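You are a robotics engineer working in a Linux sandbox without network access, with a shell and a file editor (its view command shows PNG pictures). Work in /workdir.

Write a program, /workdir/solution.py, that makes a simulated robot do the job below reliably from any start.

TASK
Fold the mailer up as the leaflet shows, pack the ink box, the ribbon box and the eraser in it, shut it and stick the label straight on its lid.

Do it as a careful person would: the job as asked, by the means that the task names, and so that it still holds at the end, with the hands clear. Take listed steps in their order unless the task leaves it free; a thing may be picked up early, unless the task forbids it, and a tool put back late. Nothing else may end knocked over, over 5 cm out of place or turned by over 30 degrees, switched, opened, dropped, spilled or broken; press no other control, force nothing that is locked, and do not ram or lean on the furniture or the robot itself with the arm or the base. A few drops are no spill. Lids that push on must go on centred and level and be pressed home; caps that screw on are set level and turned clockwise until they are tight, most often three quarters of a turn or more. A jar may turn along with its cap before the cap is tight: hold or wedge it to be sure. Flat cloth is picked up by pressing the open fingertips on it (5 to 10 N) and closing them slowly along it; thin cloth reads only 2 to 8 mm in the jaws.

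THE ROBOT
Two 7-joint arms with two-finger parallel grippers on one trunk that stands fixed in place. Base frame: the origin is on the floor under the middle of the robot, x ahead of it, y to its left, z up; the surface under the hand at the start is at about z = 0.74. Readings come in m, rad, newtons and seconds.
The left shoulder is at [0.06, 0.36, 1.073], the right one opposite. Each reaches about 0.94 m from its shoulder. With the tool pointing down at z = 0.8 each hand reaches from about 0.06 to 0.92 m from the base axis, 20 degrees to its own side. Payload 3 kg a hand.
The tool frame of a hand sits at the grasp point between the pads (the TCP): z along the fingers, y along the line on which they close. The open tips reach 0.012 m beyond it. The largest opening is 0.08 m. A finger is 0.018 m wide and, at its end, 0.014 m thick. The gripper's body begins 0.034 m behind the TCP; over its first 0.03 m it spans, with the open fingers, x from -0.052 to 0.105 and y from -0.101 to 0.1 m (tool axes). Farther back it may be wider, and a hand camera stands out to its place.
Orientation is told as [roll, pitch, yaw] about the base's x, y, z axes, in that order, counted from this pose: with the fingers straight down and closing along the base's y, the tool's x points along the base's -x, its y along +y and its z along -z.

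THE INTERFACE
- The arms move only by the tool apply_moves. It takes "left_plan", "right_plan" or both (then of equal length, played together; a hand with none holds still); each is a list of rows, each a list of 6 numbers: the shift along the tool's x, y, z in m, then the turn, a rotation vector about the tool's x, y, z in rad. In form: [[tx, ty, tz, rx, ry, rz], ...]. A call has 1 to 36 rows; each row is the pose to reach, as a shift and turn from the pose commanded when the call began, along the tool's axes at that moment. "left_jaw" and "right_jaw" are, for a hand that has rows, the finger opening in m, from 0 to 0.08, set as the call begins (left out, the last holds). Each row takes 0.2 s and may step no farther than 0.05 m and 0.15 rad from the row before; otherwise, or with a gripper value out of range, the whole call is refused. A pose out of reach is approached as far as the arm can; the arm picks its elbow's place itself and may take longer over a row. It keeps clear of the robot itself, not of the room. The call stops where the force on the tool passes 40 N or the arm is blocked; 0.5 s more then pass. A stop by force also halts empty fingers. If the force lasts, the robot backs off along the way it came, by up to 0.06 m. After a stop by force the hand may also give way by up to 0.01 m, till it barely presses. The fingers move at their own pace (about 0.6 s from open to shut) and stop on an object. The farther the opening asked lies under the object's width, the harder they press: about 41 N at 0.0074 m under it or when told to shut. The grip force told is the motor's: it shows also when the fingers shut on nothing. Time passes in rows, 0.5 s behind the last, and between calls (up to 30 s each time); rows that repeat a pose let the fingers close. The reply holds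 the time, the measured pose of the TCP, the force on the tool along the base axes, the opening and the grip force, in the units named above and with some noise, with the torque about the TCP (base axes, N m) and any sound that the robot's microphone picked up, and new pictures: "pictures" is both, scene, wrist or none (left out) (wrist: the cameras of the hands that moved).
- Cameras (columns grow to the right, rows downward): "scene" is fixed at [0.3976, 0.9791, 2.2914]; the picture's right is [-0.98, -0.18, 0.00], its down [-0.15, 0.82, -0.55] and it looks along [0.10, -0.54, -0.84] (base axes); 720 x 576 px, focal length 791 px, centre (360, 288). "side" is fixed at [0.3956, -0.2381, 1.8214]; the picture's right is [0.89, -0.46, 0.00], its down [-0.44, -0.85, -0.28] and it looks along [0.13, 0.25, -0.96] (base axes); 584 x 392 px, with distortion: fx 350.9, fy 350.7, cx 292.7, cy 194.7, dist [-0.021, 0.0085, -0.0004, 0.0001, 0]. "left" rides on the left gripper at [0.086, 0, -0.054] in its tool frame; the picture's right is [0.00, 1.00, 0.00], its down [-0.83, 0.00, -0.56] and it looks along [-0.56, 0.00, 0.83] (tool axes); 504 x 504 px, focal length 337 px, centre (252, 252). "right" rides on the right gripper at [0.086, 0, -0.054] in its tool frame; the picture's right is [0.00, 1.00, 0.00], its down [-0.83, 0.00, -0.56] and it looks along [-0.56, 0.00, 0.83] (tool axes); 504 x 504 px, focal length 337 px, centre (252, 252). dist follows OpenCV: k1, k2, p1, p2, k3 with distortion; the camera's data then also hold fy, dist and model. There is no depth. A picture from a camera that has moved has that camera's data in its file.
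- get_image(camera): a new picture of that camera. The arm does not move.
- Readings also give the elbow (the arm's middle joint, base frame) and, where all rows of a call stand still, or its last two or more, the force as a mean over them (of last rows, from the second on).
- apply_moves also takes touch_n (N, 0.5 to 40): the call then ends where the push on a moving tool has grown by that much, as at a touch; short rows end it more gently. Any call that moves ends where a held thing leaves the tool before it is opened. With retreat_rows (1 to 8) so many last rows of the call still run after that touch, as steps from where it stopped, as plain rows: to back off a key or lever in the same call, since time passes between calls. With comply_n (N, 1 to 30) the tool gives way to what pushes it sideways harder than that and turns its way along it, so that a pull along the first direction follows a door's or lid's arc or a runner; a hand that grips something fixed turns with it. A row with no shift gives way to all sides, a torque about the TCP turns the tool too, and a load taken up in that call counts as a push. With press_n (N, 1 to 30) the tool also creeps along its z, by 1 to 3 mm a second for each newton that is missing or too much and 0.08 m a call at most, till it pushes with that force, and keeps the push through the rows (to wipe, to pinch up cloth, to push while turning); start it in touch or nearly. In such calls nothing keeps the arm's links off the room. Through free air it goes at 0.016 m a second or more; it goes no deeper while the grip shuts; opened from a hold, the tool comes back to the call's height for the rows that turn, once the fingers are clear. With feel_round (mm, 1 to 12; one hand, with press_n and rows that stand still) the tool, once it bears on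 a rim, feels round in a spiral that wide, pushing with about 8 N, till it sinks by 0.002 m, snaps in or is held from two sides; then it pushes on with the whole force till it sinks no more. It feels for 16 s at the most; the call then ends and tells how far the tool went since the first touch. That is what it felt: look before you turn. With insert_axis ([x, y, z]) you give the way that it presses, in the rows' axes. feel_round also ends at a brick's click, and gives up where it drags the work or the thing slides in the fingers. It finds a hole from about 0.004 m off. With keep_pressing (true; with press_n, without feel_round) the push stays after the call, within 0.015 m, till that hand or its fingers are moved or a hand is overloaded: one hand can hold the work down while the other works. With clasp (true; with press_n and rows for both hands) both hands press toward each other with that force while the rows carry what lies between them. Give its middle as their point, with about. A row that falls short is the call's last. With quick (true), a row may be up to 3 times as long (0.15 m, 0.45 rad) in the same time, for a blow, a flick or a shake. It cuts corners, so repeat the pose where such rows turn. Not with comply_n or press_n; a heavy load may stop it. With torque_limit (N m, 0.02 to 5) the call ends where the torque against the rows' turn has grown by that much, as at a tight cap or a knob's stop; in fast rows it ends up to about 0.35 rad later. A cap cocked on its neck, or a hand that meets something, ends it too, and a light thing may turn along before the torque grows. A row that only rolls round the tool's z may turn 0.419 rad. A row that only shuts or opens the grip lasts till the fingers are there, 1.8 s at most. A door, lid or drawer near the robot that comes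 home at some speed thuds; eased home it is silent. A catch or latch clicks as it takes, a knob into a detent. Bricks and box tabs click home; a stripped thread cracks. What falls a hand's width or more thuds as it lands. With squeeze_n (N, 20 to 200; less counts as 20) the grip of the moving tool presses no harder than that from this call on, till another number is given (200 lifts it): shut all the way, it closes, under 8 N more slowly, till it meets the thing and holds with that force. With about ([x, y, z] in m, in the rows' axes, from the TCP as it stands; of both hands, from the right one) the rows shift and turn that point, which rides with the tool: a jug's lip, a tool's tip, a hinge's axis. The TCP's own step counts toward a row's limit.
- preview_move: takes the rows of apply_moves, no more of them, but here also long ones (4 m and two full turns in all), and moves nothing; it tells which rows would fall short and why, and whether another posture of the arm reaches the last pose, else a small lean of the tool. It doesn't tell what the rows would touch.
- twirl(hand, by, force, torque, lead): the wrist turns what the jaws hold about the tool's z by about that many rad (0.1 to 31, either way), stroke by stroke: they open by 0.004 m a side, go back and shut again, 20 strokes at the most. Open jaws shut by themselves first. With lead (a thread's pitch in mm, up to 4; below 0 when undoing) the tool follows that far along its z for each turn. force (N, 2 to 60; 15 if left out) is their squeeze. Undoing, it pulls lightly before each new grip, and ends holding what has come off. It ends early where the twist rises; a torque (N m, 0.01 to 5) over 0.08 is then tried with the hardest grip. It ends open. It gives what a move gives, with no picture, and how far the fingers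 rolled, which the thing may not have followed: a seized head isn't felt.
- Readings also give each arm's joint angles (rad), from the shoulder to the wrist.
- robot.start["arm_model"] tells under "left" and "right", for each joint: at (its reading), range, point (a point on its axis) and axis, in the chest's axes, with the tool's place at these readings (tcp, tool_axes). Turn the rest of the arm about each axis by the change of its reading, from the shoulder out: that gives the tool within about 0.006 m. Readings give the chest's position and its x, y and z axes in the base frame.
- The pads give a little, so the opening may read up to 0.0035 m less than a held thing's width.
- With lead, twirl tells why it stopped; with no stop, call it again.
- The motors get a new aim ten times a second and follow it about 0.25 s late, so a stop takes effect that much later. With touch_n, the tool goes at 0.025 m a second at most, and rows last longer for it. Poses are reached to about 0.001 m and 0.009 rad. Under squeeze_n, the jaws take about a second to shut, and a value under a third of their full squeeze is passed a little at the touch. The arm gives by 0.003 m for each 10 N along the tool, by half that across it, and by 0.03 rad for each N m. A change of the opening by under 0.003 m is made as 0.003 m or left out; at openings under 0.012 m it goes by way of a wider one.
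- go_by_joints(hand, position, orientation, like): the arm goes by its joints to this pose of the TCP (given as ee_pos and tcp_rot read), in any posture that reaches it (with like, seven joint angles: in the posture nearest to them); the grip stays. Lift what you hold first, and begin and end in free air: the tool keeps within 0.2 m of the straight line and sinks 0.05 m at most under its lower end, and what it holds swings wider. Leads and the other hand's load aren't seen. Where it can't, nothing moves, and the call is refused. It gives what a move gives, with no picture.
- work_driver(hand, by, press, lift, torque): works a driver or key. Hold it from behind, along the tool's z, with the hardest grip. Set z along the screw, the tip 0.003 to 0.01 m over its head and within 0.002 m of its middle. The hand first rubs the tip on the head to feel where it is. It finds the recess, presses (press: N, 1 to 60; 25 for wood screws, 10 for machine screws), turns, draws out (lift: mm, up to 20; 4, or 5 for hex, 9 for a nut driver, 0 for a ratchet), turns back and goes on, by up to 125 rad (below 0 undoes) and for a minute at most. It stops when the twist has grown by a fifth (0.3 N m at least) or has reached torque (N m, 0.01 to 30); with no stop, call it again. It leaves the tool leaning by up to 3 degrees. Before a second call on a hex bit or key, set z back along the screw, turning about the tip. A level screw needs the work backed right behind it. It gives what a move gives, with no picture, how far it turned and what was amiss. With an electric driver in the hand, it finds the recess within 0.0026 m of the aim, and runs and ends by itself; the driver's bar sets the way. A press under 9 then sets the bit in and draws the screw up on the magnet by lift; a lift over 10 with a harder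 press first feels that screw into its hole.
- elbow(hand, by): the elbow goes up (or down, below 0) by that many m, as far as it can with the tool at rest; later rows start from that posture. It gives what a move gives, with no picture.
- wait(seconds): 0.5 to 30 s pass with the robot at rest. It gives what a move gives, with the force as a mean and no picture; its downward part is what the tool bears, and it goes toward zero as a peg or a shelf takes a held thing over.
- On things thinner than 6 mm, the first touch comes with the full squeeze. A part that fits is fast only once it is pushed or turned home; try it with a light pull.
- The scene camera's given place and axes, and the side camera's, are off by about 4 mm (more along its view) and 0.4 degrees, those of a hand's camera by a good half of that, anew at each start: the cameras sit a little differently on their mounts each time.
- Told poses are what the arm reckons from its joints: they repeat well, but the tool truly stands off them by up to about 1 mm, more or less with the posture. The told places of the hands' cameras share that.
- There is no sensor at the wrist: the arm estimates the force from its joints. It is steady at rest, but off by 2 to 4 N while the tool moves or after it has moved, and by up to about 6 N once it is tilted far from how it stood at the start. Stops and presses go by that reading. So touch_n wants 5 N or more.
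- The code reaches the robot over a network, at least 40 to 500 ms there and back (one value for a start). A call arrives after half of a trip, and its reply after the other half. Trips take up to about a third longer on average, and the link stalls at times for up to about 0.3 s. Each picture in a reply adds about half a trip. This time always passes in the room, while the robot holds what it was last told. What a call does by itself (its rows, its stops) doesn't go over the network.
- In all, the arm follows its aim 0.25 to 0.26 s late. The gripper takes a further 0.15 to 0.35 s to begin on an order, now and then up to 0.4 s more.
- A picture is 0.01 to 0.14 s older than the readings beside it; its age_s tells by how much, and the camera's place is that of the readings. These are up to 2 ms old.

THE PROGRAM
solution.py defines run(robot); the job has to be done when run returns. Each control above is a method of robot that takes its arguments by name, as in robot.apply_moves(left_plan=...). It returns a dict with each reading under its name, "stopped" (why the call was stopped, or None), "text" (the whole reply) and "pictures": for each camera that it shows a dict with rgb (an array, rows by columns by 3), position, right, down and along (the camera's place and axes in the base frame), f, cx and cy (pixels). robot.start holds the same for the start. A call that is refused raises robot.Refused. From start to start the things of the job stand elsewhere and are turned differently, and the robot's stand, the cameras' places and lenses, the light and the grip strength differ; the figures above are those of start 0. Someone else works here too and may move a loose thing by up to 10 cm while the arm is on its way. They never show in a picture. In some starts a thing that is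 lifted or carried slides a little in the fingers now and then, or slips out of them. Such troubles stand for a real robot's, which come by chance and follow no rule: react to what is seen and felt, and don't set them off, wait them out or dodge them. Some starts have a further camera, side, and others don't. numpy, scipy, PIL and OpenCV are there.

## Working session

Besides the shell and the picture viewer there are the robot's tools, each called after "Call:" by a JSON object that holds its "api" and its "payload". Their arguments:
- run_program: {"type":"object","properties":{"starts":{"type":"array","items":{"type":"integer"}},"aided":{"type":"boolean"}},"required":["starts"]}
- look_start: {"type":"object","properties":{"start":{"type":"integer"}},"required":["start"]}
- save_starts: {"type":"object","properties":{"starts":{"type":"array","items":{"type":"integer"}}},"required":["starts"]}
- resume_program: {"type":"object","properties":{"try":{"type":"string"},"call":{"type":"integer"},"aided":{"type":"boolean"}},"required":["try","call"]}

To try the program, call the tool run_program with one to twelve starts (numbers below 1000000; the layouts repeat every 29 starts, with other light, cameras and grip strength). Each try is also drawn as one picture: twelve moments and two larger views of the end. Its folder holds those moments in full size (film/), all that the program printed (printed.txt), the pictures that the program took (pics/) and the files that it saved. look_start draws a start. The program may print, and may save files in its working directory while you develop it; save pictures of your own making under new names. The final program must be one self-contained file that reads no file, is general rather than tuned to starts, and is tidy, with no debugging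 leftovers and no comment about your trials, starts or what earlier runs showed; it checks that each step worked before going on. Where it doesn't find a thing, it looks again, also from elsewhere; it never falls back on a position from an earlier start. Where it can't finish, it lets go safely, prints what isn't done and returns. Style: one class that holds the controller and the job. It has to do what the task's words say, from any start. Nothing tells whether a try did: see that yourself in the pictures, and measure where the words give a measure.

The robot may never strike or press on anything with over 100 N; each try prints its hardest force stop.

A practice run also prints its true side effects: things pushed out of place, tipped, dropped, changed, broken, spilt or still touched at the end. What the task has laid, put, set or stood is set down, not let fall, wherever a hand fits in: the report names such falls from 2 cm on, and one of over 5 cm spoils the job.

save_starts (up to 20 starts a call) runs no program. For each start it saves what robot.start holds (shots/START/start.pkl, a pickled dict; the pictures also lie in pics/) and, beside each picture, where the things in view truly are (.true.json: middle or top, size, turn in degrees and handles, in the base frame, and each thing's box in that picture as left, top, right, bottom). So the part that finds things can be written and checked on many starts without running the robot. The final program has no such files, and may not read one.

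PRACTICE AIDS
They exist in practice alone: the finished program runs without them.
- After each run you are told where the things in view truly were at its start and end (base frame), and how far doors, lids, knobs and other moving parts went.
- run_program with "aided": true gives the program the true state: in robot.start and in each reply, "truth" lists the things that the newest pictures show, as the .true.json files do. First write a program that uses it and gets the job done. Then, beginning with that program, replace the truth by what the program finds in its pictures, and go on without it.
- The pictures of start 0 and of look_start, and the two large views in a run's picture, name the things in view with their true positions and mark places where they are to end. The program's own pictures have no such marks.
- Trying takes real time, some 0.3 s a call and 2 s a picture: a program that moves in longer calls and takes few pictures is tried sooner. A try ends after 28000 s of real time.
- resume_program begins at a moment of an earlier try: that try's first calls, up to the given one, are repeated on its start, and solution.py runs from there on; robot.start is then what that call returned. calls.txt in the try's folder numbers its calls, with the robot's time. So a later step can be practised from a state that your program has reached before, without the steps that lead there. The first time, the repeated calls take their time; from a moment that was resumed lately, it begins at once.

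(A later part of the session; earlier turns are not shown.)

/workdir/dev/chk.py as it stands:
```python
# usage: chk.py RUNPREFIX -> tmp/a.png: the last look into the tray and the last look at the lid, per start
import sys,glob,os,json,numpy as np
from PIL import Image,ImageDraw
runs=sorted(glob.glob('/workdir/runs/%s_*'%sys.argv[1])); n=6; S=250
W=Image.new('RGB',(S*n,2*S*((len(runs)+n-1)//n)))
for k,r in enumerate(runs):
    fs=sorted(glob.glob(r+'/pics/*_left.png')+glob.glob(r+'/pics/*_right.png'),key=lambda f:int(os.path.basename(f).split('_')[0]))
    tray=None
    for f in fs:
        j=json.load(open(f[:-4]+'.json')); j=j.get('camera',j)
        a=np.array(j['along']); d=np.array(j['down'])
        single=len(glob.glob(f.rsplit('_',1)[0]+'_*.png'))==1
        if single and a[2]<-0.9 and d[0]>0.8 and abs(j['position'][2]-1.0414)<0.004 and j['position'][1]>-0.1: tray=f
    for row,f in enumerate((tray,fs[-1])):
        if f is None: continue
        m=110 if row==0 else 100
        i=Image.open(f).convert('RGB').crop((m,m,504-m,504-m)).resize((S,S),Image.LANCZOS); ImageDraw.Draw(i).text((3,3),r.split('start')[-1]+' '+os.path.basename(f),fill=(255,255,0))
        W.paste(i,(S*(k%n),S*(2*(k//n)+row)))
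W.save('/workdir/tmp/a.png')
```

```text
truly, at the start (base frame, m): mailer middle [0.413, -0.049, 0.741], turned 19.0 degrees; ink box middle [0.361, 0.313, 0.749], turned -81.0 degrees; mailer inside top [0.412, -0.045, 0.743], turned 19.0 degrees; ribbon box middle [0.539, 0.192, 0.748], turned 159.0 degrees; eraser middle [0.341, -0.247, 0.748], turned -28.0 degrees; label middle [0.38, -0.369, 0.799], turned -82.0 degrees; label feeder middle [0.417, -0.364, 0.775], turned -82.0 degrees; mailer right lid wing middle [0.458, 0.135, 0.741], turned to 0.0 degrees (shut 90.0, open 0.0); mailer front wall middle [0.44, -0.124, 0.741], turned to 0.0 degrees (shut 90.0, open 0.0); mailer right front ear middle [0.545, -0.086, 0.741], turned to -0.0 degrees (shut 90.0, open 0.0); mailer right back ear middle [0.494, 0.062, 0.741], turned to 0.0 degrees (shut 90.0, open 0.0); mailer right inner wall middle [0.588, 0.012, 0.741], turned to -0.0 degrees (shut 90.0, open 0.0); mailer right wall top middle [0.559, 0.002, 0.741], turned to -0.0 degrees (shut 90.0, open 0.0); mailer left front ear middle [0.333, -0.16, 0.741], turned to -0.0 degrees (shut 90.0, open 0.0); mailer right outer wall middle [0.529, -0.009, 0.741], turned to -0.0 degrees (shut 90.0, open 0.0); mailer lid middle [0.361, 0.101, 0.741], turned to -0.0 degrees (shut 90.0, open 0.0)
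truly, at the end (base frame, m): mailer middle [0.391, 0.018, 0.741], turned -86.0 degrees; ink box middle [0.396, 0.058, 0.752], turned 4.0 degrees; mailer inside top [0.395, 0.018, 0.743], turned -86.0 degrees; ribbon box middle [0.395, -0.024, 0.751], turned -177.0 degrees; eraser middle [0.398, 0.014, 0.751], turned 4.0 degrees; label middle [0.39, -0.004, 0.798], turned -86.0 degrees; label feeder middle [0.417, -0.364, 0.775], turned -82.0 degrees; mailer left wall top middle [0.385, 0.108, 0.799], turned to 88.0 degrees (shut 90.0, open 0.0); mailer right wall top middle [0.397, -0.072, 0.799], turned to 87.2 degrees (shut 90.0, open 0.0); mailer left back ear middle [0.413, 0.109, 0.768], turned to 89.4 degrees (shut 90.0, open 0.0); mailer left outer wall middle [0.384, 0.111, 0.77], turned to 89.5 degrees (shut 90.0, open 0.0); mailer left inner wall middle [0.385, 0.104, 0.771], turned to 91.3 degrees (shut 90.0, open 0.0); mailer left lid wing middle [0.386, 0.095, 0.776], turned to 103.2 degrees (shut 90.0, open 0.0); mailer right outer wall middle [0.397, -0.076, 0.77], turned to 89.5 degrees (shut 90.0, open 0.0); mailer right back ear middle [0.425, -0.07, 0.768], turned to 89.4 degrees (shut 90.0, open 0.0); mailer left front ear middle [0.355, 0.105, 0.769], turned to 89.4 degrees (shut 90.0, open 0.0)
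truly, parts that move: mailer right lid wing turns from 90 (shut) to 0 (open) degrees: 0 at the start, -0.6 to 172 on the way, 90.5 at the end; mailer front wall turns from 90 (shut) to 0 (open) degrees: 0 at the start, 0 to 153.5 on the way, 89.3 at the end; mailer right front ear turns from 90 (shut) to 0 (open) degrees: -0 at the start, -43.6 to 142.8 on the way, 89.4 at the end; mailer right back ear turns from 90 (shut) to 0 (open) degrees: 0 at the start, -1 to 146.7 on the way, 89.4 at the end; mailer right inner wall turns from 90 (shut) to 0 (open) degrees: -0 at the start, -0.1 to 154.6 on the way, 92.1 at the end; mailer right wall top turns from 90 (shut) to 0 (open) degrees: -0 at the start, -1.4 to 90 on the way, 87.2 at the end; mailer left front ear turns from 90 (shut) to 0 (open) degrees: -0 at the start, -43.6 to 148.2 on the way, 89.4 at the end; mailer right outer wall turns from 90 (shut) to 0 (open) degrees: -0 at the start, -0.1 to 90.5 on the way, 89.5 at the end
done

start 578: the program ran to its end; ended at 1207 s after 574 calls; force stops 0; side effects: none; picture: runs/180_start578/film.png
truly, at the start (base frame, m): mailer middle [0.411, 0.074, 0.741], turned -140.0 degrees; ink box middle [0.429, 0.342, 0.749], turned 23.0 degrees; mailer inside top [0.414, 0.071, 0.743], turned -140.0 degrees; ribbon box middle [0.596, 0.353, 0.748], turned -35.0 degrees; eraser middle [0.301, -0.212, 0.748], turned 48.0 degrees; label middle [0.487, -0.239, 0.799], turned -107.0 degrees; label feeder middle [0.523, -0.25, 0.775], turned -107.0 degrees; mailer tuck flap middle [0.562, -0.104, 0.741], turned to -0.0 degrees (shut 90.0, open 0.0); mailer lid middle [0.514, -0.047, 0.741], turned to -0.0 degrees (shut 90.0, open 0.0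); mailer right lid wing middle [0.436, -0.114, 0.741], turned to 0.0 degrees (shut 90.0, open 0.0); mailer left lid wing middle [0.592, 0.019, 0.741], turned to 0.0 degrees (shut 90.0, open 0.0); mailer left front ear middle [0.445, 0.206, 0.741], turned to -0.0 degrees (shut 90.0, open 0.0); mailer left inner wall middle [0.552, 0.194, 0.741], turned to -0.0 degrees (shut 90.0, open 0.0); mailer left wall top middle [0.528, 0.173, 0.741], turned to -0.0 degrees (shut 90.0, open 0.0); mailer back wall middle [0.463, 0.013, 0.741], turned to -0.0 degrees (shut 90.0, open 0.0); mailer left outer wall middle [0.504, 0.153, 0.741], turned to -0.0 degrees (shut 90.0, open 0.0)
truly, at the end (base frame, m): mailer middle [0.394, 0.123, 0.741], turned -86.0 degrees; ink box middle [0.396, 0.168, 0.752], turned 3.0 degrees; mailer inside top [0.398, 0.124, 0.743], turned -86.0 degrees; ribbon box middle [0.399, 0.081, 0.751], turned 4.0 degrees; eraser middle [0.405, 0.122, 0.751], turned 4.0 degrees; label middle [0.396, 0.104, 0.798], turned -86.0 degrees; label feeder middle [0.523, -0.25, 0.775], turned -107.0 degrees; mailer left wall top middle [0.388, 0.213, 0.799], turned to 87.2 degrees (shut 90.0, open 0.0); mailer left back ear middle [0.416, 0.215, 0.768], turned to 89.4 degrees (shut 90.0, open 0.0); mailer left outer wall middle [0.388, 0.217, 0.77], turned to 89.5 degrees (shut 90.0, open 0.0); mailer left inner wall middle [0.388, 0.21, 0.771], turned to 92.1 degrees (shut 90.0, open 0.0); mailer left lid wing middle [0.39, 0.201, 0.776], turned to 103.2 degrees (shut 90.0, open 0.0); mailer left front ear middle [0.359, 0.211, 0.769], turned to 89.4 degrees (shut 90.0, open 0.0)
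truly, parts that move: mailer tuck flap turns from 90 (shut) to 0 (open) degrees: -0 at the start, -2.6 to 113.7 on the way, 88 at the end; mailer lid turns from 90 (shut) to 0 (open) degrees: -0 at the start, -57.6 to 91.5 on the way, 91.5 at the end; mailer right lid wing turns from 90 (shut) to 0 (open) degrees: 0 at the start, -0.3 to 172 on the way, 92.9 at the end; mailer left lid wing turns from 90 (shut) to 0 (open) degrees: 0 at the start, 0 to 172 on the way, 103.2 at the end; mailer left front ear turns from 90 (shut) to 0 (open) degrees: -0 at the start, -35.6 to 147.2 on the way, 89.4 at the end; mailer left inner wall turns from 90 (shut) to 0 (open) degrees: -0 at the start, -0 to 154.5 on the way, 92.1 at the end; mailer left wall top turns from 90 (shut) to 0 (open) degrees: -0 at the start, -0.4 to 89.9 on the way, 87.2 at the end; mailer back wall turns from 90 (shut) to 0 (open) degrees: -0 at the start, -0 to 91.3 on the way, 91.2 at the end
done

start 550: the program ran to its end; ended at 1231 s after 574 calls; force stops 0; side effects: none; picture: runs/180_start550/film.png
truly, at the start (base frame, m): mailer middle [0.46, 0.002, 0.741], turned -123.0 degrees; ink box middle [0.401, 0.281, 0.749], turned -74.0 degrees; mailer inside top [0.463, 0.0, 0.743], turned -123.0 degrees; ribbon box middle [0.541, 0.272, 0.748], turned 31.0 degrees; eraser middle [0.403, -0.277, 0.748], turned 147.0 degrees; label middle [0.573, -0.256, 0.799], turned -122.0 degrees; label feeder middle [0.605, -0.276, 0.775], turned -122.0 degrees; mailer left inner wall middle [0.561, 0.157, 0.741], turned to -0.0 degrees (shut 90.0, open 0.0); mailer left wall top middle [0.544, 0.131, 0.741], turned to -0.0 degrees (shut 90.0, open 0.0); mailer tuck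 flap middle [0.655, -0.126, 0.741], turned to -0.0 degrees (shut 90.0, open 0.0); mailer left outer wall middle [0.527, 0.104, 0.741], turned to -0.0 degrees (shut 90.0, open 0.0); mailer right lid wing middle [0.536, -0.171, 0.741], turned to 0.0 degrees (shut 90.0, open 0.0); mailer left front ear middle [0.456, 0.14, 0.741], turned to -0.0 degrees (shut 90.0, open 0.0); mailer lid middle [0.592, -0.085, 0.741], turned to -0.0 degrees (shut 90.0, open 0.0); mailer left back ear middle [0.587, 0.053, 0.741], turned to 0.0 degrees (shut 90.0, open 0.0); mailer right back ear middle [0.464, -0.135, 0.741], turned to 0.0 degrees (shut 90.0, open 0.0)
truly, at the end (base frame, m): mailer middle [0.491, 0.097, 0.741], turned -87.0 degrees; ink box middle [0.494, 0.137, 0.752], turned 3.0 degrees; mailer inside top [0.495, 0.097, 0.743], turned -87.0 degrees; ribbon box middle [0.495, 0.054, 0.751], turned 2.0 degrees; eraser middle [0.5, 0.09, 0.751], turned -177.0 degrees; label middle [0.493, 0.076, 0.798], turned -87.0 degrees; label feeder middle [0.605, -0.275, 0.775], turned -122.0 degrees; mailer left wall top middle [0.487, 0.187, 0.799], turned to 87.6 degrees (shut 90.0, open 0.0); mailer left outer wall middle [0.486, 0.19, 0.77], turned to 89.5 degrees (shut 90.0, open 0.0); mailer left back ear middle [0.515, 0.188, 0.768], turned to 89.4 degrees (shut 90.0, open 0.0); mailer left inner wall middle [0.487, 0.183, 0.771], turned to 91.7 degrees (shut 90.0, open 0.0); mailer left front ear middle [0.457, 0.185, 0.769], turned to 89.4 degrees (shut 90.0, open 0.0); mailer left lid wing middle [0.488, 0.174, 0.776], turned to 103.2 degrees (shut 90.0, open 0.0)
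truly, parts that move: mailer left inner wall turns from 90 (shut) to 0 (open) degrees: -0 at the start, -0 to 154.6 on the way, 91.7 at the end; mailer left wall top turns from 90 (shut) to 0 (open) degrees: -0 at the start, -1.6 to 89.8 on the way, 87.6 at the end; mailer tuck flap turns from 90 (shut) to 0 (open) degrees: -0 at the start, -2.7 to 113 on the way, 88.1 at the end; mailer left outer wall turns from 90 (shut) to 0 (open) degrees: -0 at the start, -0 to 90.5 on the way, 89.5 at the end; mailer right lid wing turns from 90 (shut) to 0 (open) degrees: 0 at the start, -0.1 to 172 on the way, 102.5 at the end; mailer left front ear turns from 90 (shut) to 0 (open) degrees: -0 at the start, -34.8 to 146.1 on the way, 89.4 at the end; mailer lid turns from 90 (shut) to 0 (open) degrees: -0 at the start, -58.3 to 91.5 on the way, 91.5 at the end; mailer left back ear turns from 90 (shut) to 0 (open) degrees: 0 at the start, -1.2 to 149.2 on the way, 89.4 at the end
trouble: the eraser has slipped out
done

start 514: the program ran to its end; ended at 1150 s after 558 calls; force stops 0; side effects: none; picture: runs/180_start514/film.png
truly, at the start (base frame, m): mailer middle [0.463, -0.05, 0.741], turned -19.0 degrees; ink box middle [0.431, 0.293, 0.749], turned -175.0 degrees; mailer inside top [0.465, -0.046, 0.743], turned -19.0 degrees; ribbon box middle [0.598, 0.248, 0.748], turned -90.0 degrees; eraser middle [0.61, -0.281, 0.748], turned -3.0 degrees; label middle [0.481, -0.416, 0.799], turned -74.0 degrees; mailer tuck flap middle [0.538, 0.171, 0.741], turned to -0.0 degrees (shut 90.0, open 0.0); mailer right front ear middle [0.545, -0.16, 0.741], turned to -0.0 degrees (shut 90.0, open 0.0); mailer front wall middle [0.438, -0.125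, 0.741], turned to 0.0 degrees (shut 90.0, open 0.0); label feeder middle [0.517, -0.406, 0.775], turned -74.0 degrees; mailer lid middle [0.514, 0.1, 0.741], turned to -0.0 degrees (shut 90.0, open 0.0); mailer left lid wing middle [0.417, 0.133, 0.741], turned to 0.0 degrees (shut 90.0, open 0.0); mailer right lid wing middle [0.611, 0.068, 0.741], turned to 0.0 degrees (shut 90.0, open 0.0); mailer back wall middle [0.489, 0.026, 0.741], turned to -0.0 degrees (shut 90.0, open 0.0); mailer right outer wall middle [0.579, -0.089, 0.741], turned to -0.0 degrees (shut 90.0, open 0.0); mailer right wall top middle [0.609, -0.099, 0.741], turned to -0.0 degrees (shut 90.0, open 0.0)
truly, at the end (base frame, m): mailer middle [0.465, 0.037, 0.741], turned -85.0 degrees; ink box middle [0.465, 0.079, 0.752], turned -174.0 degrees; mailer inside top [0.469, 0.038, 0.743], turned -85.0 degrees; ribbon box middle [0.472, -0.006, 0.751], turned 5.0 degrees; eraser middle [0.472, 0.033, 0.751], turned -174.0 degrees; label middle [0.468, 0.018, 0.798], turned -86.0 degrees; label feeder middle [0.517, -0.406, 0.775], turned -74.0 degrees; mailer left wall top middle [0.458, 0.127, 0.799], turned to 87.5 degrees (shut 90.0, open 0.0); mailer left outer wall middle [0.458, 0.13, 0.77], turned to 89.5 degrees (shut 90.0, open 0.0); mailer left back ear middle [0.486, 0.129, 0.768], turned to 89.4 degrees (shut 90.0, open 0.0); mailer left inner wall middle [0.458, 0.123, 0.771], turned to 91.8 degrees (shut 90.0, open 0.0); mailer left lid wing middle [0.46, 0.114, 0.776], turned to 103.2 degrees (shut 90.0, open 0.0); mailer left front ear middle [0.429, 0.125, 0.769], turned to 89.4 degrees (shut 90.0, open 0.0); mailer right wall top middle [0.473, -0.053, 0.799], turned to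 86.8 degrees (shut 90.0, open 0.0); mailer right outer wall middle [0.473, -0.056, 0.77], turned to 89.5 degrees (shut 90.0, open 0.0); mailer right front ear middle [0.444, -0.055, 0.769], turned to 89.4 degrees (shut 90.0, open 0.0)
truly, parts that move: mailer tuck flap turns from 90 (shut) to 0 (open) degrees: -0 at the start, -2.7 to 113.1 on the way, 88 at the end; mailer right front ear turns from 90 (shut) to 0 (open) degrees: -0 at the start, -44.5 to 146.8 on the way, 89.4 at the end; mailer front wall turns from 90 (shut) to 0 (open) degrees: 0 at the start, 0 to 153.7 on the way, 89.3 at the end; mailer lid turns from 90 (shut) to 0 (open) degrees: -0 at the start, -58.9 to 91.5 on the way, 91.5 at the end; mailer left lid wing turns from 90 (shut) to 0 (open) degrees: 0 at the start, -0.4 to 172 on the way, 103.2 at the end; mailer right lid wing turns from 90 (shut) to 0 (open) degrees: 0 at the start, -1.2 to 172 on the way, 92.2 at the end; mailer back wall turns from 90 (shut) to 0 (open) degrees: -0 at the start, -0 to 91.3 on the way, 91.2 at the end; mailer right outer wall turns from 90 (shut) to 0 (open) degrees: -0 at the start, -0 to 90.8 on the way, 89.5 at the end
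done

start 523: the program ran to its end; ended at 1277 s after 584 calls; force stops 0; side effects: none; picture: runs/180_start523/film.png
truly, at the start (base frame, m): mailer middle [0.391, -0.034, 0.741], turned -96.0 degrees; ink box middle [0.596, 0.282, 0.749], turned -81.0 degrees; mailer inside top [0.395, -0.034, 0.743], turned -96.0 degrees; ribbon box middle [0.394, 0.29, 0.748], turned 144.0 degrees; eraser middle [0.387, -0.313, 0.748], turned 104.0 degrees; label middle [0.531, -0.258, 0.799], turned -121.0 degrees; label feeder middle [0.563, -0.277, 0.775], turned -121.0 degrees; mailer right lid wing middle [0.538, -0.153, 0.741], turned to 0.0 degrees (shut 90.0, open 0.0); mailer right back ear middle [0.457, -0.154, 0.741], turned to 0.0 degrees (shut 90.0, open 0.0); mailer lid middle [0.549, -0.051, 0.741], turned to -0.0 degrees (shut 90.0, open 0.0); mailer tuck flap middle [0.623, -0.058, 0.741], turned to -0.0 degrees (shut 90.0, open 0.0); mailer back wall middle [0.471, -0.042, 0.741], turned to -0.0 degrees (shut 90.0, open 0.0); leaflet middle [0.834, 0.062, 0.873], turned -69.0 degrees; mailer left lid wing middle [0.56, 0.052, 0.741], turned to 0.0 degrees (shut 90.0, open 0.0); mailer right wall top middle [0.375, -0.187, 0.741], turned to -0.0 degrees (shut 90.0, open 0.0); mailer right outer wall middle [0.378, -0.155, 0.741], turned to -0.0 degrees (shut 90.0, open 0.0)
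truly, at the end (base frame, m): mailer middle [0.386, 0.077, 0.741], turned -85.0 degrees; ink box middle [0.385, 0.117, 0.752], turned 5.0 degrees; mailer inside top [0.39, 0.077, 0.743], turned -85.0 degrees; ribbon box middle [0.393, 0.034, 0.751], turned -175.0 degrees; eraser middle [0.392, 0.072, 0.751], turned 6.0 degrees; label middle [0.388, 0.057, 0.798], turned -85.0 degrees; label feeder middle [0.564, -0.277, 0.775], turned -121.0 degrees; mailer left wall top middle [0.378, 0.167, 0.799], turned to 87.8 degrees (shut 90.0, open 0.0); mailer left back ear middle [0.406, 0.17, 0.768], turned to 89.4 degrees (shut 90.0, open 0.0); mailer left outer wall middle [0.377, 0.17, 0.77], turned to 89.5 degrees (shut 90.0, open 0.0); mailer left inner wall middle [0.378, 0.163, 0.771], turned to 91.5 degrees (shut 90.0, open 0.0); mailer left lid wing middle [0.38, 0.154, 0.776], turned to 103.2 degrees (shut 90.0, open 0.0); mailer left front ear middle [0.349, 0.164, 0.769], turned to 89.4 degrees (shut 90.0, open 0.0)
truly, parts that move: mailer right lid wing turns from 90 (shut) to 0 (open) degrees: 0 at the start, -0.4 to 172 on the way, 92.1 at the end; mailer right back ear turns from 90 (shut) to 0 (open) degrees: 0 at the start, -0.8 to 143.4 on the way, 89.4 at the end; mailer lid turns from 90 (shut) to 0 (open) degrees: -0 at the start, -57.7 to 91.5 on the way, 91.5 at the end; mailer tuck flap turns from 90 (shut) to 0 (open) degrees: -0 at the start, -2.7 to 112.1 on the way, 88 at the end; mailer back wall turns from 90 (shut) to 0 (open) degrees: -0 at the start, -0 to 91.3 on the way, 91.2 at the end; mailer left lid wing turns from 90 (shut) to 0 (open) degrees: 0 at the start, 0 to 172 on the way, 103.2 at the end; mailer right wall top turns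 from 90 (shut) to 0 (open) degrees: -0 at the start, -1.5 to 90.6 on the way, 87.3 at the end; mailer right outer wall turns from 90 (shut) to 0 (open) degrees: -0 at the start, -0.2 to 90.5 on the way, 89.5 at the end
trouble: the ink box has slipped out
done

start 529: the program ran to its end; ended at 1185 s after 570 calls; force stops 0; side effects: none; picture: runs/180_start529/film.png
truly, at the start (base frame, m): mailer middle [0.363, 0.064, 0.741], turned -100.0 degrees; ink box middle [0.329, 0.321, 0.749], turned 30.0 degrees; mailer inside top [0.366, 0.064, 0.743], turned -100.0 degrees; ribbon box middle [0.566, 0.289, 0.748], turned -138.0 degrees; eraser middle [0.325, -0.27, 0.748], turned 105.0 degrees; label middle [0.449, -0.319, 0.799], turned -118.0 degrees; mailer right lid wing middle [0.501, -0.064, 0.741], turned to 0.0 degrees (shut 90.0, open 0.0); mailer left inner wall middle [0.395, 0.246, 0.741], turned to -0.0 degrees (shut 90.0, open 0.0); label feeder middle [0.482, -0.337, 0.775], turned -118.0 degrees; mailer right back ear middle [0.42, -0.06, 0.741], turned to 0.0 degrees (shut 90.0, open 0.0); mailer left back ear middle [0.46, 0.161, 0.741], turned to 0.0 degrees (shut 90.0, open 0.0); mailer left lid wing middle [0.537, 0.138, 0.741], turned to 0.0 degrees (shut 90.0, open 0.0); mailer left wall top middle [0.389, 0.216, 0.741], turned to -0.0 degrees (shut 90.0, open 0.0); mailer left outer wall middle [0.384, 0.185, 0.741], turned to -0.0 degrees (shut 90.0, open 0.0); mailer right inner wall middle [0.33, -0.118, 0.741], turned to -0.0 degrees (shut 90.0, open 0.0); mailer right wall top middle [0.336, -0.087, 0.741], turned to -0.0 degrees (shut 90.0, open 0.0)
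truly, at the end (base frame, m): mailer middle [0.4, 0.039, 0.741], turned -86.0 degrees; ink box middle [0.402, 0.081, 0.752], turned 4.0 degrees; mailer inside top [0.404, 0.04, 0.743], turned -86.0 degrees; ribbon box middle [0.404, -0.001, 0.751], turned -177.0 degrees; eraser middle [0.408, 0.037, 0.751], turned 5.0 degrees; label middle [0.401, 0.018, 0.798], turned -86.0 degrees; label feeder middle [0.482, -0.337, 0.775], turned -118.0 degrees; mailer left wall top middle [0.393, 0.129, 0.799], turned to 88.4 degrees (shut 90.0, open 0.0); mailer left back ear middle [0.422, 0.131, 0.768], turned to 89.4 degrees (shut 90.0, open 0.0); mailer left outer wall middle [0.393, 0.132, 0.77], turned to 89.5 degrees (shut 90.0, open 0.0); mailer left inner wall middle [0.393, 0.125, 0.771], turned to 90.9 degrees (shut 90.0, open 0.0); mailer left lid wing middle [0.395, 0.116, 0.776], turned to 103.2 degrees (shut 90.0, open 0.0); mailer right wall top middle [0.407, -0.051, 0.799], turned to 87.2 degrees (shut 90.0, open 0.0); mailer left front ear middle [0.364, 0.127, 0.769], turned to 89.4 degrees (shut 90.0, open 0.0); mailer right outer wall middle [0.407, -0.054, 0.77], turned to 89.5 degrees (shut 90.0, open 0.0); mailer right back ear middle [0.435, -0.048, 0.768], turned to 89.4 degrees (shut 90.0, open 0.0)
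truly, parts that move: mailer right lid wing turns from 90 (shut) to 0 (open) degrees: 0 at the start, -0.3 to 172 on the way, 103 at the end; mailer left inner wall turns from 90 (shut) to 0 (open) degrees: -0 at the start, -0 to 154.6 on the way, 90.9 at the end; mailer right back ear turns from 90 (shut) to 0 (open) degrees: 0 at the start, -0.7 to 148.4 on the way, 89.4 at the end; mailer left back ear turns from 90 (shut) to 0 (open) degrees: 0 at the start, -0.7 to 148.6 on the way, 89.4 at the end; mailer left lid wing turns from 90 (shut) to 0 (open) degrees: 0 at the start, 0 to 172 on the way, 103.2 at the end; mailer left wall top turns from 90 (shut) to 0 (open) degrees: -0 at the start, -1.6 to 90.7 on the way, 88.4 at the end; mailer left outer wall turns from 90 (shut) to 0 (open) degrees: -0 at the start, -0 to 90 on the way, 89.5 at the end; mailer right inner wall turns from 90 (shut) to 0 (open) degrees: -0 at the start, -0.1 to 154.5 on the way, 92.1 at the end
done

start 576: the program ran to its end; ended at 1503 s after 669 calls; force stops 0; side effects: none; picture: runs/180_start576/film.png
truly, at the start (base frame, m): mailer middle [0.55, -0.055, 0.741], turned 163.0 degrees; ink box middle [0.445, 0.159, 0.749], turned -66.0 degrees; mailer inside top [0.549, -0.059, 0.743], turned 163.0 degrees; ribbon box middle [0.535, 0.203, 0.748], turned 79.0 degrees; eraser middle [0.4, -0.314, 0.748], turned 125.0 degrees; label middle [0.593, -0.371, 0.799], turned -55.0 degrees; mailer tuck flap middle [0.481, -0.277, 0.741], turned to -0.0 degrees (shut 90.0, open 0.0); label feeder middle [0.623, -0.349, 0.775], turned -55.0 degrees; mailer lid middle [0.503, -0.206, 0.741], turned to -0.0 degrees (shut 90.0, open 0.0); mailer left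 lid wing middle [0.601, -0.237, 0.741], turned to 0.0 degrees (shut 90.0, open 0.0); mailer right lid wing middle [0.405, -0.176, 0.741], turned to 0.0 degrees (shut 90.0, open 0.0); mailer back wall middle [0.526, -0.131, 0.741], turned to -0.0 degrees (shut 90.0, open 0.0); mailer left back ear middle [0.634, -0.163, 0.741], turned to 0.0 degrees (shut 90.0, open 0.0); mailer right back ear middle [0.42, -0.096, 0.741], turned to 0.0 degrees (shut 90.0, open 0.0); mailer front wall middle [0.574, 0.021, 0.741], turned to 0.0 degrees (shut 90.0, open 0.0); mailer right front ear middle [0.467, 0.054, 0.741], turned to -0.0 degrees (shut 90.0, open 0.0)
truly, at the end (base frame, m): mailer middle [0.493, 0.041, 0.741], turned -86.0 degrees; ink box middle [0.496, 0.082, 0.752], turned 3.0 degrees; mailer inside top [0.496, 0.042, 0.743], turned -86.0 degrees; ribbon box middle [0.496, -0.001, 0.751], turned -177.0 degrees; eraser middle [0.5, 0.038, 0.751], turned -175.0 degrees; label middle [0.495, 0.02, 0.798], turned -86.0 degrees; label feeder middle [0.623, -0.349, 0.775], turned -55.0 degrees; mailer left wall top middle [0.486, 0.131, 0.799], turned to 87.7 degrees (shut 90.0, open 0.0); mailer left outer wall middle [0.486, 0.135, 0.77], turned to 89.5 degrees (shut 90.0, open 0.0); mailer left back ear middle [0.515, 0.133, 0.768], turned to 89.4 degrees (shut 90.0, open 0.0); mailer left inner wall middle [0.487, 0.128, 0.771], turned to 91.6 degrees (shut 90.0, open 0.0); mailer left front ear middle [0.457, 0.129, 0.769], turned to 89.4 degrees (shut 90.0, open 0.0); mailer left lid wing middle [0.488, 0.119, 0.776], turned to 103.2 degrees (shut 90.0, open 0.0); mailer right wall top middle [0.499, -0.049, 0.799], turned to 87.8 degrees (shut 90.0, open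 0.0); mailer right outer wall middle [0.499, -0.052, 0.77], turned to 89.5 degrees (shut 90.0, open 0.0); mailer right front ear middle [0.469, -0.05, 0.769], turned to 89.4 degrees (shut 90.0, open 0.0)
truly, parts that move: mailer tuck flap turns from 90 (shut) to 0 (open) degrees: -0 at the start, -2.6 to 113.7 on the way, 88 at the end; mailer lid turns from 90 (shut) to 0 (open) degrees: -0 at the start, -58.4 to 91.5 on the way, 91.5 at the end; mailer left lid wing turns from 90 (shut) to 0 (open) degrees: 0 at the start, 0 to 172 on the way, 103.2 at the end; mailer right lid wing turns from 90 (shut) to 0 (open) degrees: 0 at the start, -0.5 to 172 on the way, 92.1 at the end; mailer back wall turns from 90 (shut) to 0 (open) degrees: -0 at the start, -0 to 91.3 on the way, 91.2 at the end; mailer left back ear turns from 90 (shut) to 0 (open) degrees: 0 at the start, -1.2 to 150.1 on the way, 89.4 at the end; mailer right back ear turns from 90 (shut) to 0 (open) degrees: 0 at the start, -2.9 to 148.4 on the way, 89.4 at the end; mailer front wall turns from 90 (shut) to 0 (open) degrees: 0 at the start, 0 to 150.8 on the way, 89.3 at the end
trouble: the eraser has slipped out
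trouble: the eraser has slipped out
done

start 571: the program ran to its end; ended at 1185 s after 573 calls; force stops 0; side effects: none; picture: runs/180_start571/film.png
truly, at the start (base frame, m): mailer middle [0.679, 0.073, 0.741], turned 75.0 degrees; ink box middle [0.432, 0.384, 0.749], turned -138.0 degrees; mailer inside top [0.676, 0.074, 0.743], turned 75.0 degrees; ribbon box middle [0.682, 0.363, 0.748], turned 106.0 degrees; eraser middle [0.42, -0.148, 0.748], turned -71.0 degrees; label middle [0.51, -0.316, 0.799], turned -57.0 degrees; mailer right lid wing middle [0.554, 0.214, 0.741], turned to 0.0 degrees (shut 90.0, open 0.0); label feeder middle [0.541, -0.296, 0.775], turned -57.0 degrees; mailer right back ear middle [0.634, 0.202, 0.741], turned to 0.0 degrees (shut 90.0, open 0.0); mailer tuck flap middle [0.455, 0.135, 0.741], turned to -0.0 degrees (shut 90.0, open 0.0); mailer left inner wall middle [0.63, -0.105, 0.741], turned to -0.0 degrees (shut 90.0, open 0.0); mailer lid middle [0.527, 0.115, 0.741], turned to -0.0 degrees (shut 90.0, open 0.0); mailer left wall top middle [0.638, -0.075, 0.741], turned to -0.0 degrees (shut 90.0, open 0.0); mailer left outer wall middle [0.647, -0.045, 0.741], turned to -0.0 degrees (shut 90.0, open 0.0); mailer back wall middle [0.602, 0.094, 0.741], turned to -0.0 degrees (shut 90.0, open 0.0); mailer right wall top middle [0.72, 0.221, 0.741], turned to -0.0 degrees (shut 90.0, open 0.0)
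truly, at the end (base frame, m): mailer middle [0.508, 0.095, 0.741], turned -87.0 degrees; mailer inside top [0.512, 0.095, 0.743], turned -87.0 degrees; ribbon box middle [0.513, 0.053, 0.751], turned -177.0 degrees; eraser middle [0.515, 0.091, 0.751], turned -177.0 degrees; label middle [0.51, 0.074, 0.798], turned -88.0 degrees; label feeder middle [0.541, -0.296, 0.775], turned -57.0 degrees; mailer left wall top middle [0.505, 0.185, 0.799], turned to 86.3 degrees (shut 90.0, open 0.0); mailer left outer wall middle [0.504, 0.189, 0.77], turned to 89.5 degrees (shut 90.0, open 0.0); mailer left front ear middle [0.475, 0.184, 0.769], turned to 89.4 degrees (shut 90.0, open 0.0); mailer left inner wall middle [0.505, 0.181, 0.771], turned to 93.0 degrees (shut 90.0, open 0.0); mailer left back ear middle [0.533, 0.186, 0.768], turned to 89.4 degrees (shut 90.0, open 0.0); mailer left lid wing middle [0.506, 0.172, 0.776], turned to 103.3 degrees (shut 90.0, open 0.0)
truly, parts that move: mailer right lid wing turns from 90 (shut) to 0 (open) degrees: 0 at the start, 0 to 172 on the way, 90.5 at the end; mailer right back ear turns from 90 (shut) to 0 (open) degrees: 0 at the start, -2 to 147.9 on the way, 89.4 at the end; mailer tuck flap turns from 90 (shut) to 0 (open) degrees: -0 at the start, -2.6 to 113.9 on the way, 88 at the end; mailer left inner wall turns from 90 (shut) to 0 (open) degrees: -0 at the start, -0 to 154.5 on the way, 93 at the end; mailer lid turns from 90 (shut) to 0 (open) degrees: -0 at the start, -57.3 to 91.5 on the way, 91.5 at the end; mailer left wall top turns from 90 (shut) to 0 (open) degrees: -0 at the start, -1.6 to 88.8 on the way, 86.3 at the end; mailer left outer wall turns from 90 (shut) to 0 (open) degrees: -0 at the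 start, -0 to 90.4 on the way, 89.5 at the end; mailer back wall turns from 90 (shut) to 0 (open) degrees: -0 at the start, -0 to 91.2 on the way, 91.2 at the end
done

start 583: the program ran to its end; ended at 1220 s after 566 calls; force stops 0; side effects: none; picture: runs/180_start583/film.png
truly, at the start (base frame, m): mailer middle [0.555, 0.04, 0.741], turned -76.0 degrees; ink box middle [0.466, 0.297, 0.749], turned -122.0 degrees; mailer inside top [0.558, 0.041, 0.743], turned -76.0 degrees; ribbon box middle [0.593, 0.362, 0.748], turned 146.0 degrees; eraser middle [0.466, -0.362, 0.748], turned -115.0 degrees; label middle [0.744, -0.151, 0.799], turned -110.0 degrees; mailer left inner wall middle [0.511, 0.219, 0.741], turned to -0.0 degrees (shut 90.0, open 0.0); mailer left wall top middle [0.518, 0.189, 0.741], turned to -0.0 degrees (shut 90.0, open 0.0); mailer left outer wall middle [0.526, 0.158, 0.741], turned to -0.0 degrees (shut 90.0, open 0.0); mailer left back ear middle [0.604, 0.168, 0.741], turned to 0.0 degrees (shut 90.0, open 0.0); mailer right inner wall middle [0.598, -0.14, 0.741], turned to -0.0 degrees (shut 90.0, open 0.0); mailer right wall top middle [0.591, -0.11, 0.741], turned to -0.0 degrees (shut 90.0, open 0.0); mailer left lid wing middle [0.684, 0.177, 0.741], turned to 0.0 degrees (shut 90.0, open 0.0); mailer right outer wall middle [0.584, -0.079, 0.741], turned to -0.0 degrees (shut 90.0, open 0.0); mailer left front ear middle [0.452, 0.13, 0.741], turned to -0.0 degrees (shut 90.0, open 0.0); mailer right front ear middle [0.505, -0.088, 0.741], turned to -0.0 degrees (shut 90.0, open 0.0)
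truly, at the end (base frame, m): mailer middle [0.563, 0.159, 0.741], turned -85.0 degrees; ink box middle [0.563, 0.199, 0.752], turned -175.0 degrees; mailer inside top [0.567, 0.159, 0.743], turned -85.0 degrees; ribbon box middle [0.568, 0.118, 0.751], turned -176.0 degrees; eraser middle [0.571, 0.16, 0.751], turned -175.0 degrees; label middle [0.566, 0.138, 0.798], turned -86.0 degrees; mailer left wall top middle [0.556, 0.249, 0.799], turned to 87.4 degrees (shut 90.0, open 0.0); mailer left outer wall middle [0.556, 0.252, 0.77], turned to 89.5 degrees (shut 90.0, open 0.0); mailer left front ear middle [0.527, 0.246, 0.769], turned to 89.4 degrees (shut 90.0, open 0.0); mailer left inner wall middle [0.556, 0.245, 0.771], turned to 91.9 degrees (shut 90.0, open 0.0); mailer left lid wing middle [0.558, 0.236, 0.776], turned to 103.2 degrees (shut 90.0, open 0.0); mailer left back ear middle [0.584, 0.251, 0.768], turned to 89.4 degrees (shut 90.0, open 0.0)
truly, parts that move: mailer left inner wall turns from 90 (shut) to 0 (open) degrees: -0 at the start, -0 to 154.6 on the way, 91.9 at the end; mailer left wall top turns from 90 (shut) to 0 (open) degrees: -0 at the start, -1.5 to 89.6 on the way, 87.4 at the end; mailer left outer wall turns from 90 (shut) to 0 (open) degrees: -0 at the start, -0 to 90.4 on the way, 89.5 at the end; mailer left back ear turns from 90 (shut) to 0 (open) degrees: 0 at the start, -1.4 to 148.5 on the way, 89.4 at the end; mailer right inner wall turns from 90 (shut) to 0 (open) degrees: -0 at the start, -0.1 to 154.6 on the way, 93.1 at the end; mailer right wall top turns from 90 (shut) to 0 (open) degrees: -0 at the start, -1.6 to 89.2 on the way, 86.2 at the end; mailer left lid wing turns from 90 (shut) to 0 (open)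 degrees: 0 at the start, 0 to 172 on the way, 103.2 at the end; mailer right outer wall turns from 90 (shut) to 0 (open) degrees: -0 at the start, -0.1 to 90.4 on the way, 89.5 at the end
done
```

```bash
cd /workdir; python3 dev/chk.py 180; cmp solution.py dev/final_175.py && echo same; cat runs/180_start*/printed.txt | sort | uniq -c
```

```text
same
     12 done
      3 trouble: the eraser has slipped out
      1 trouble: the ink box has slipped out
```

View /workdir/tmp/a.png

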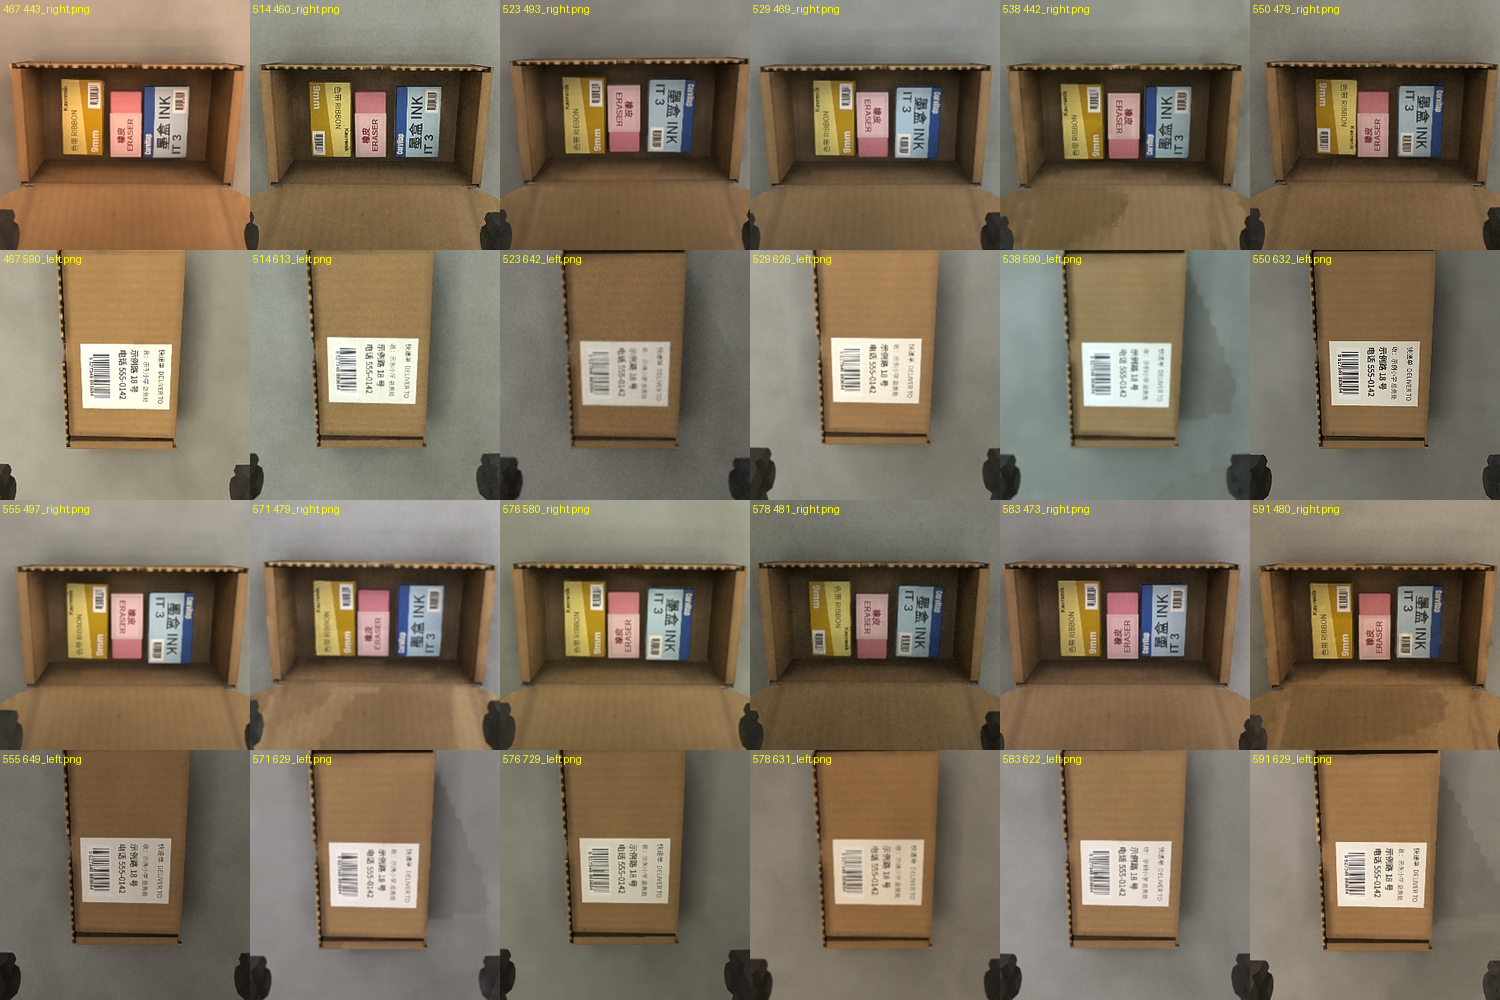

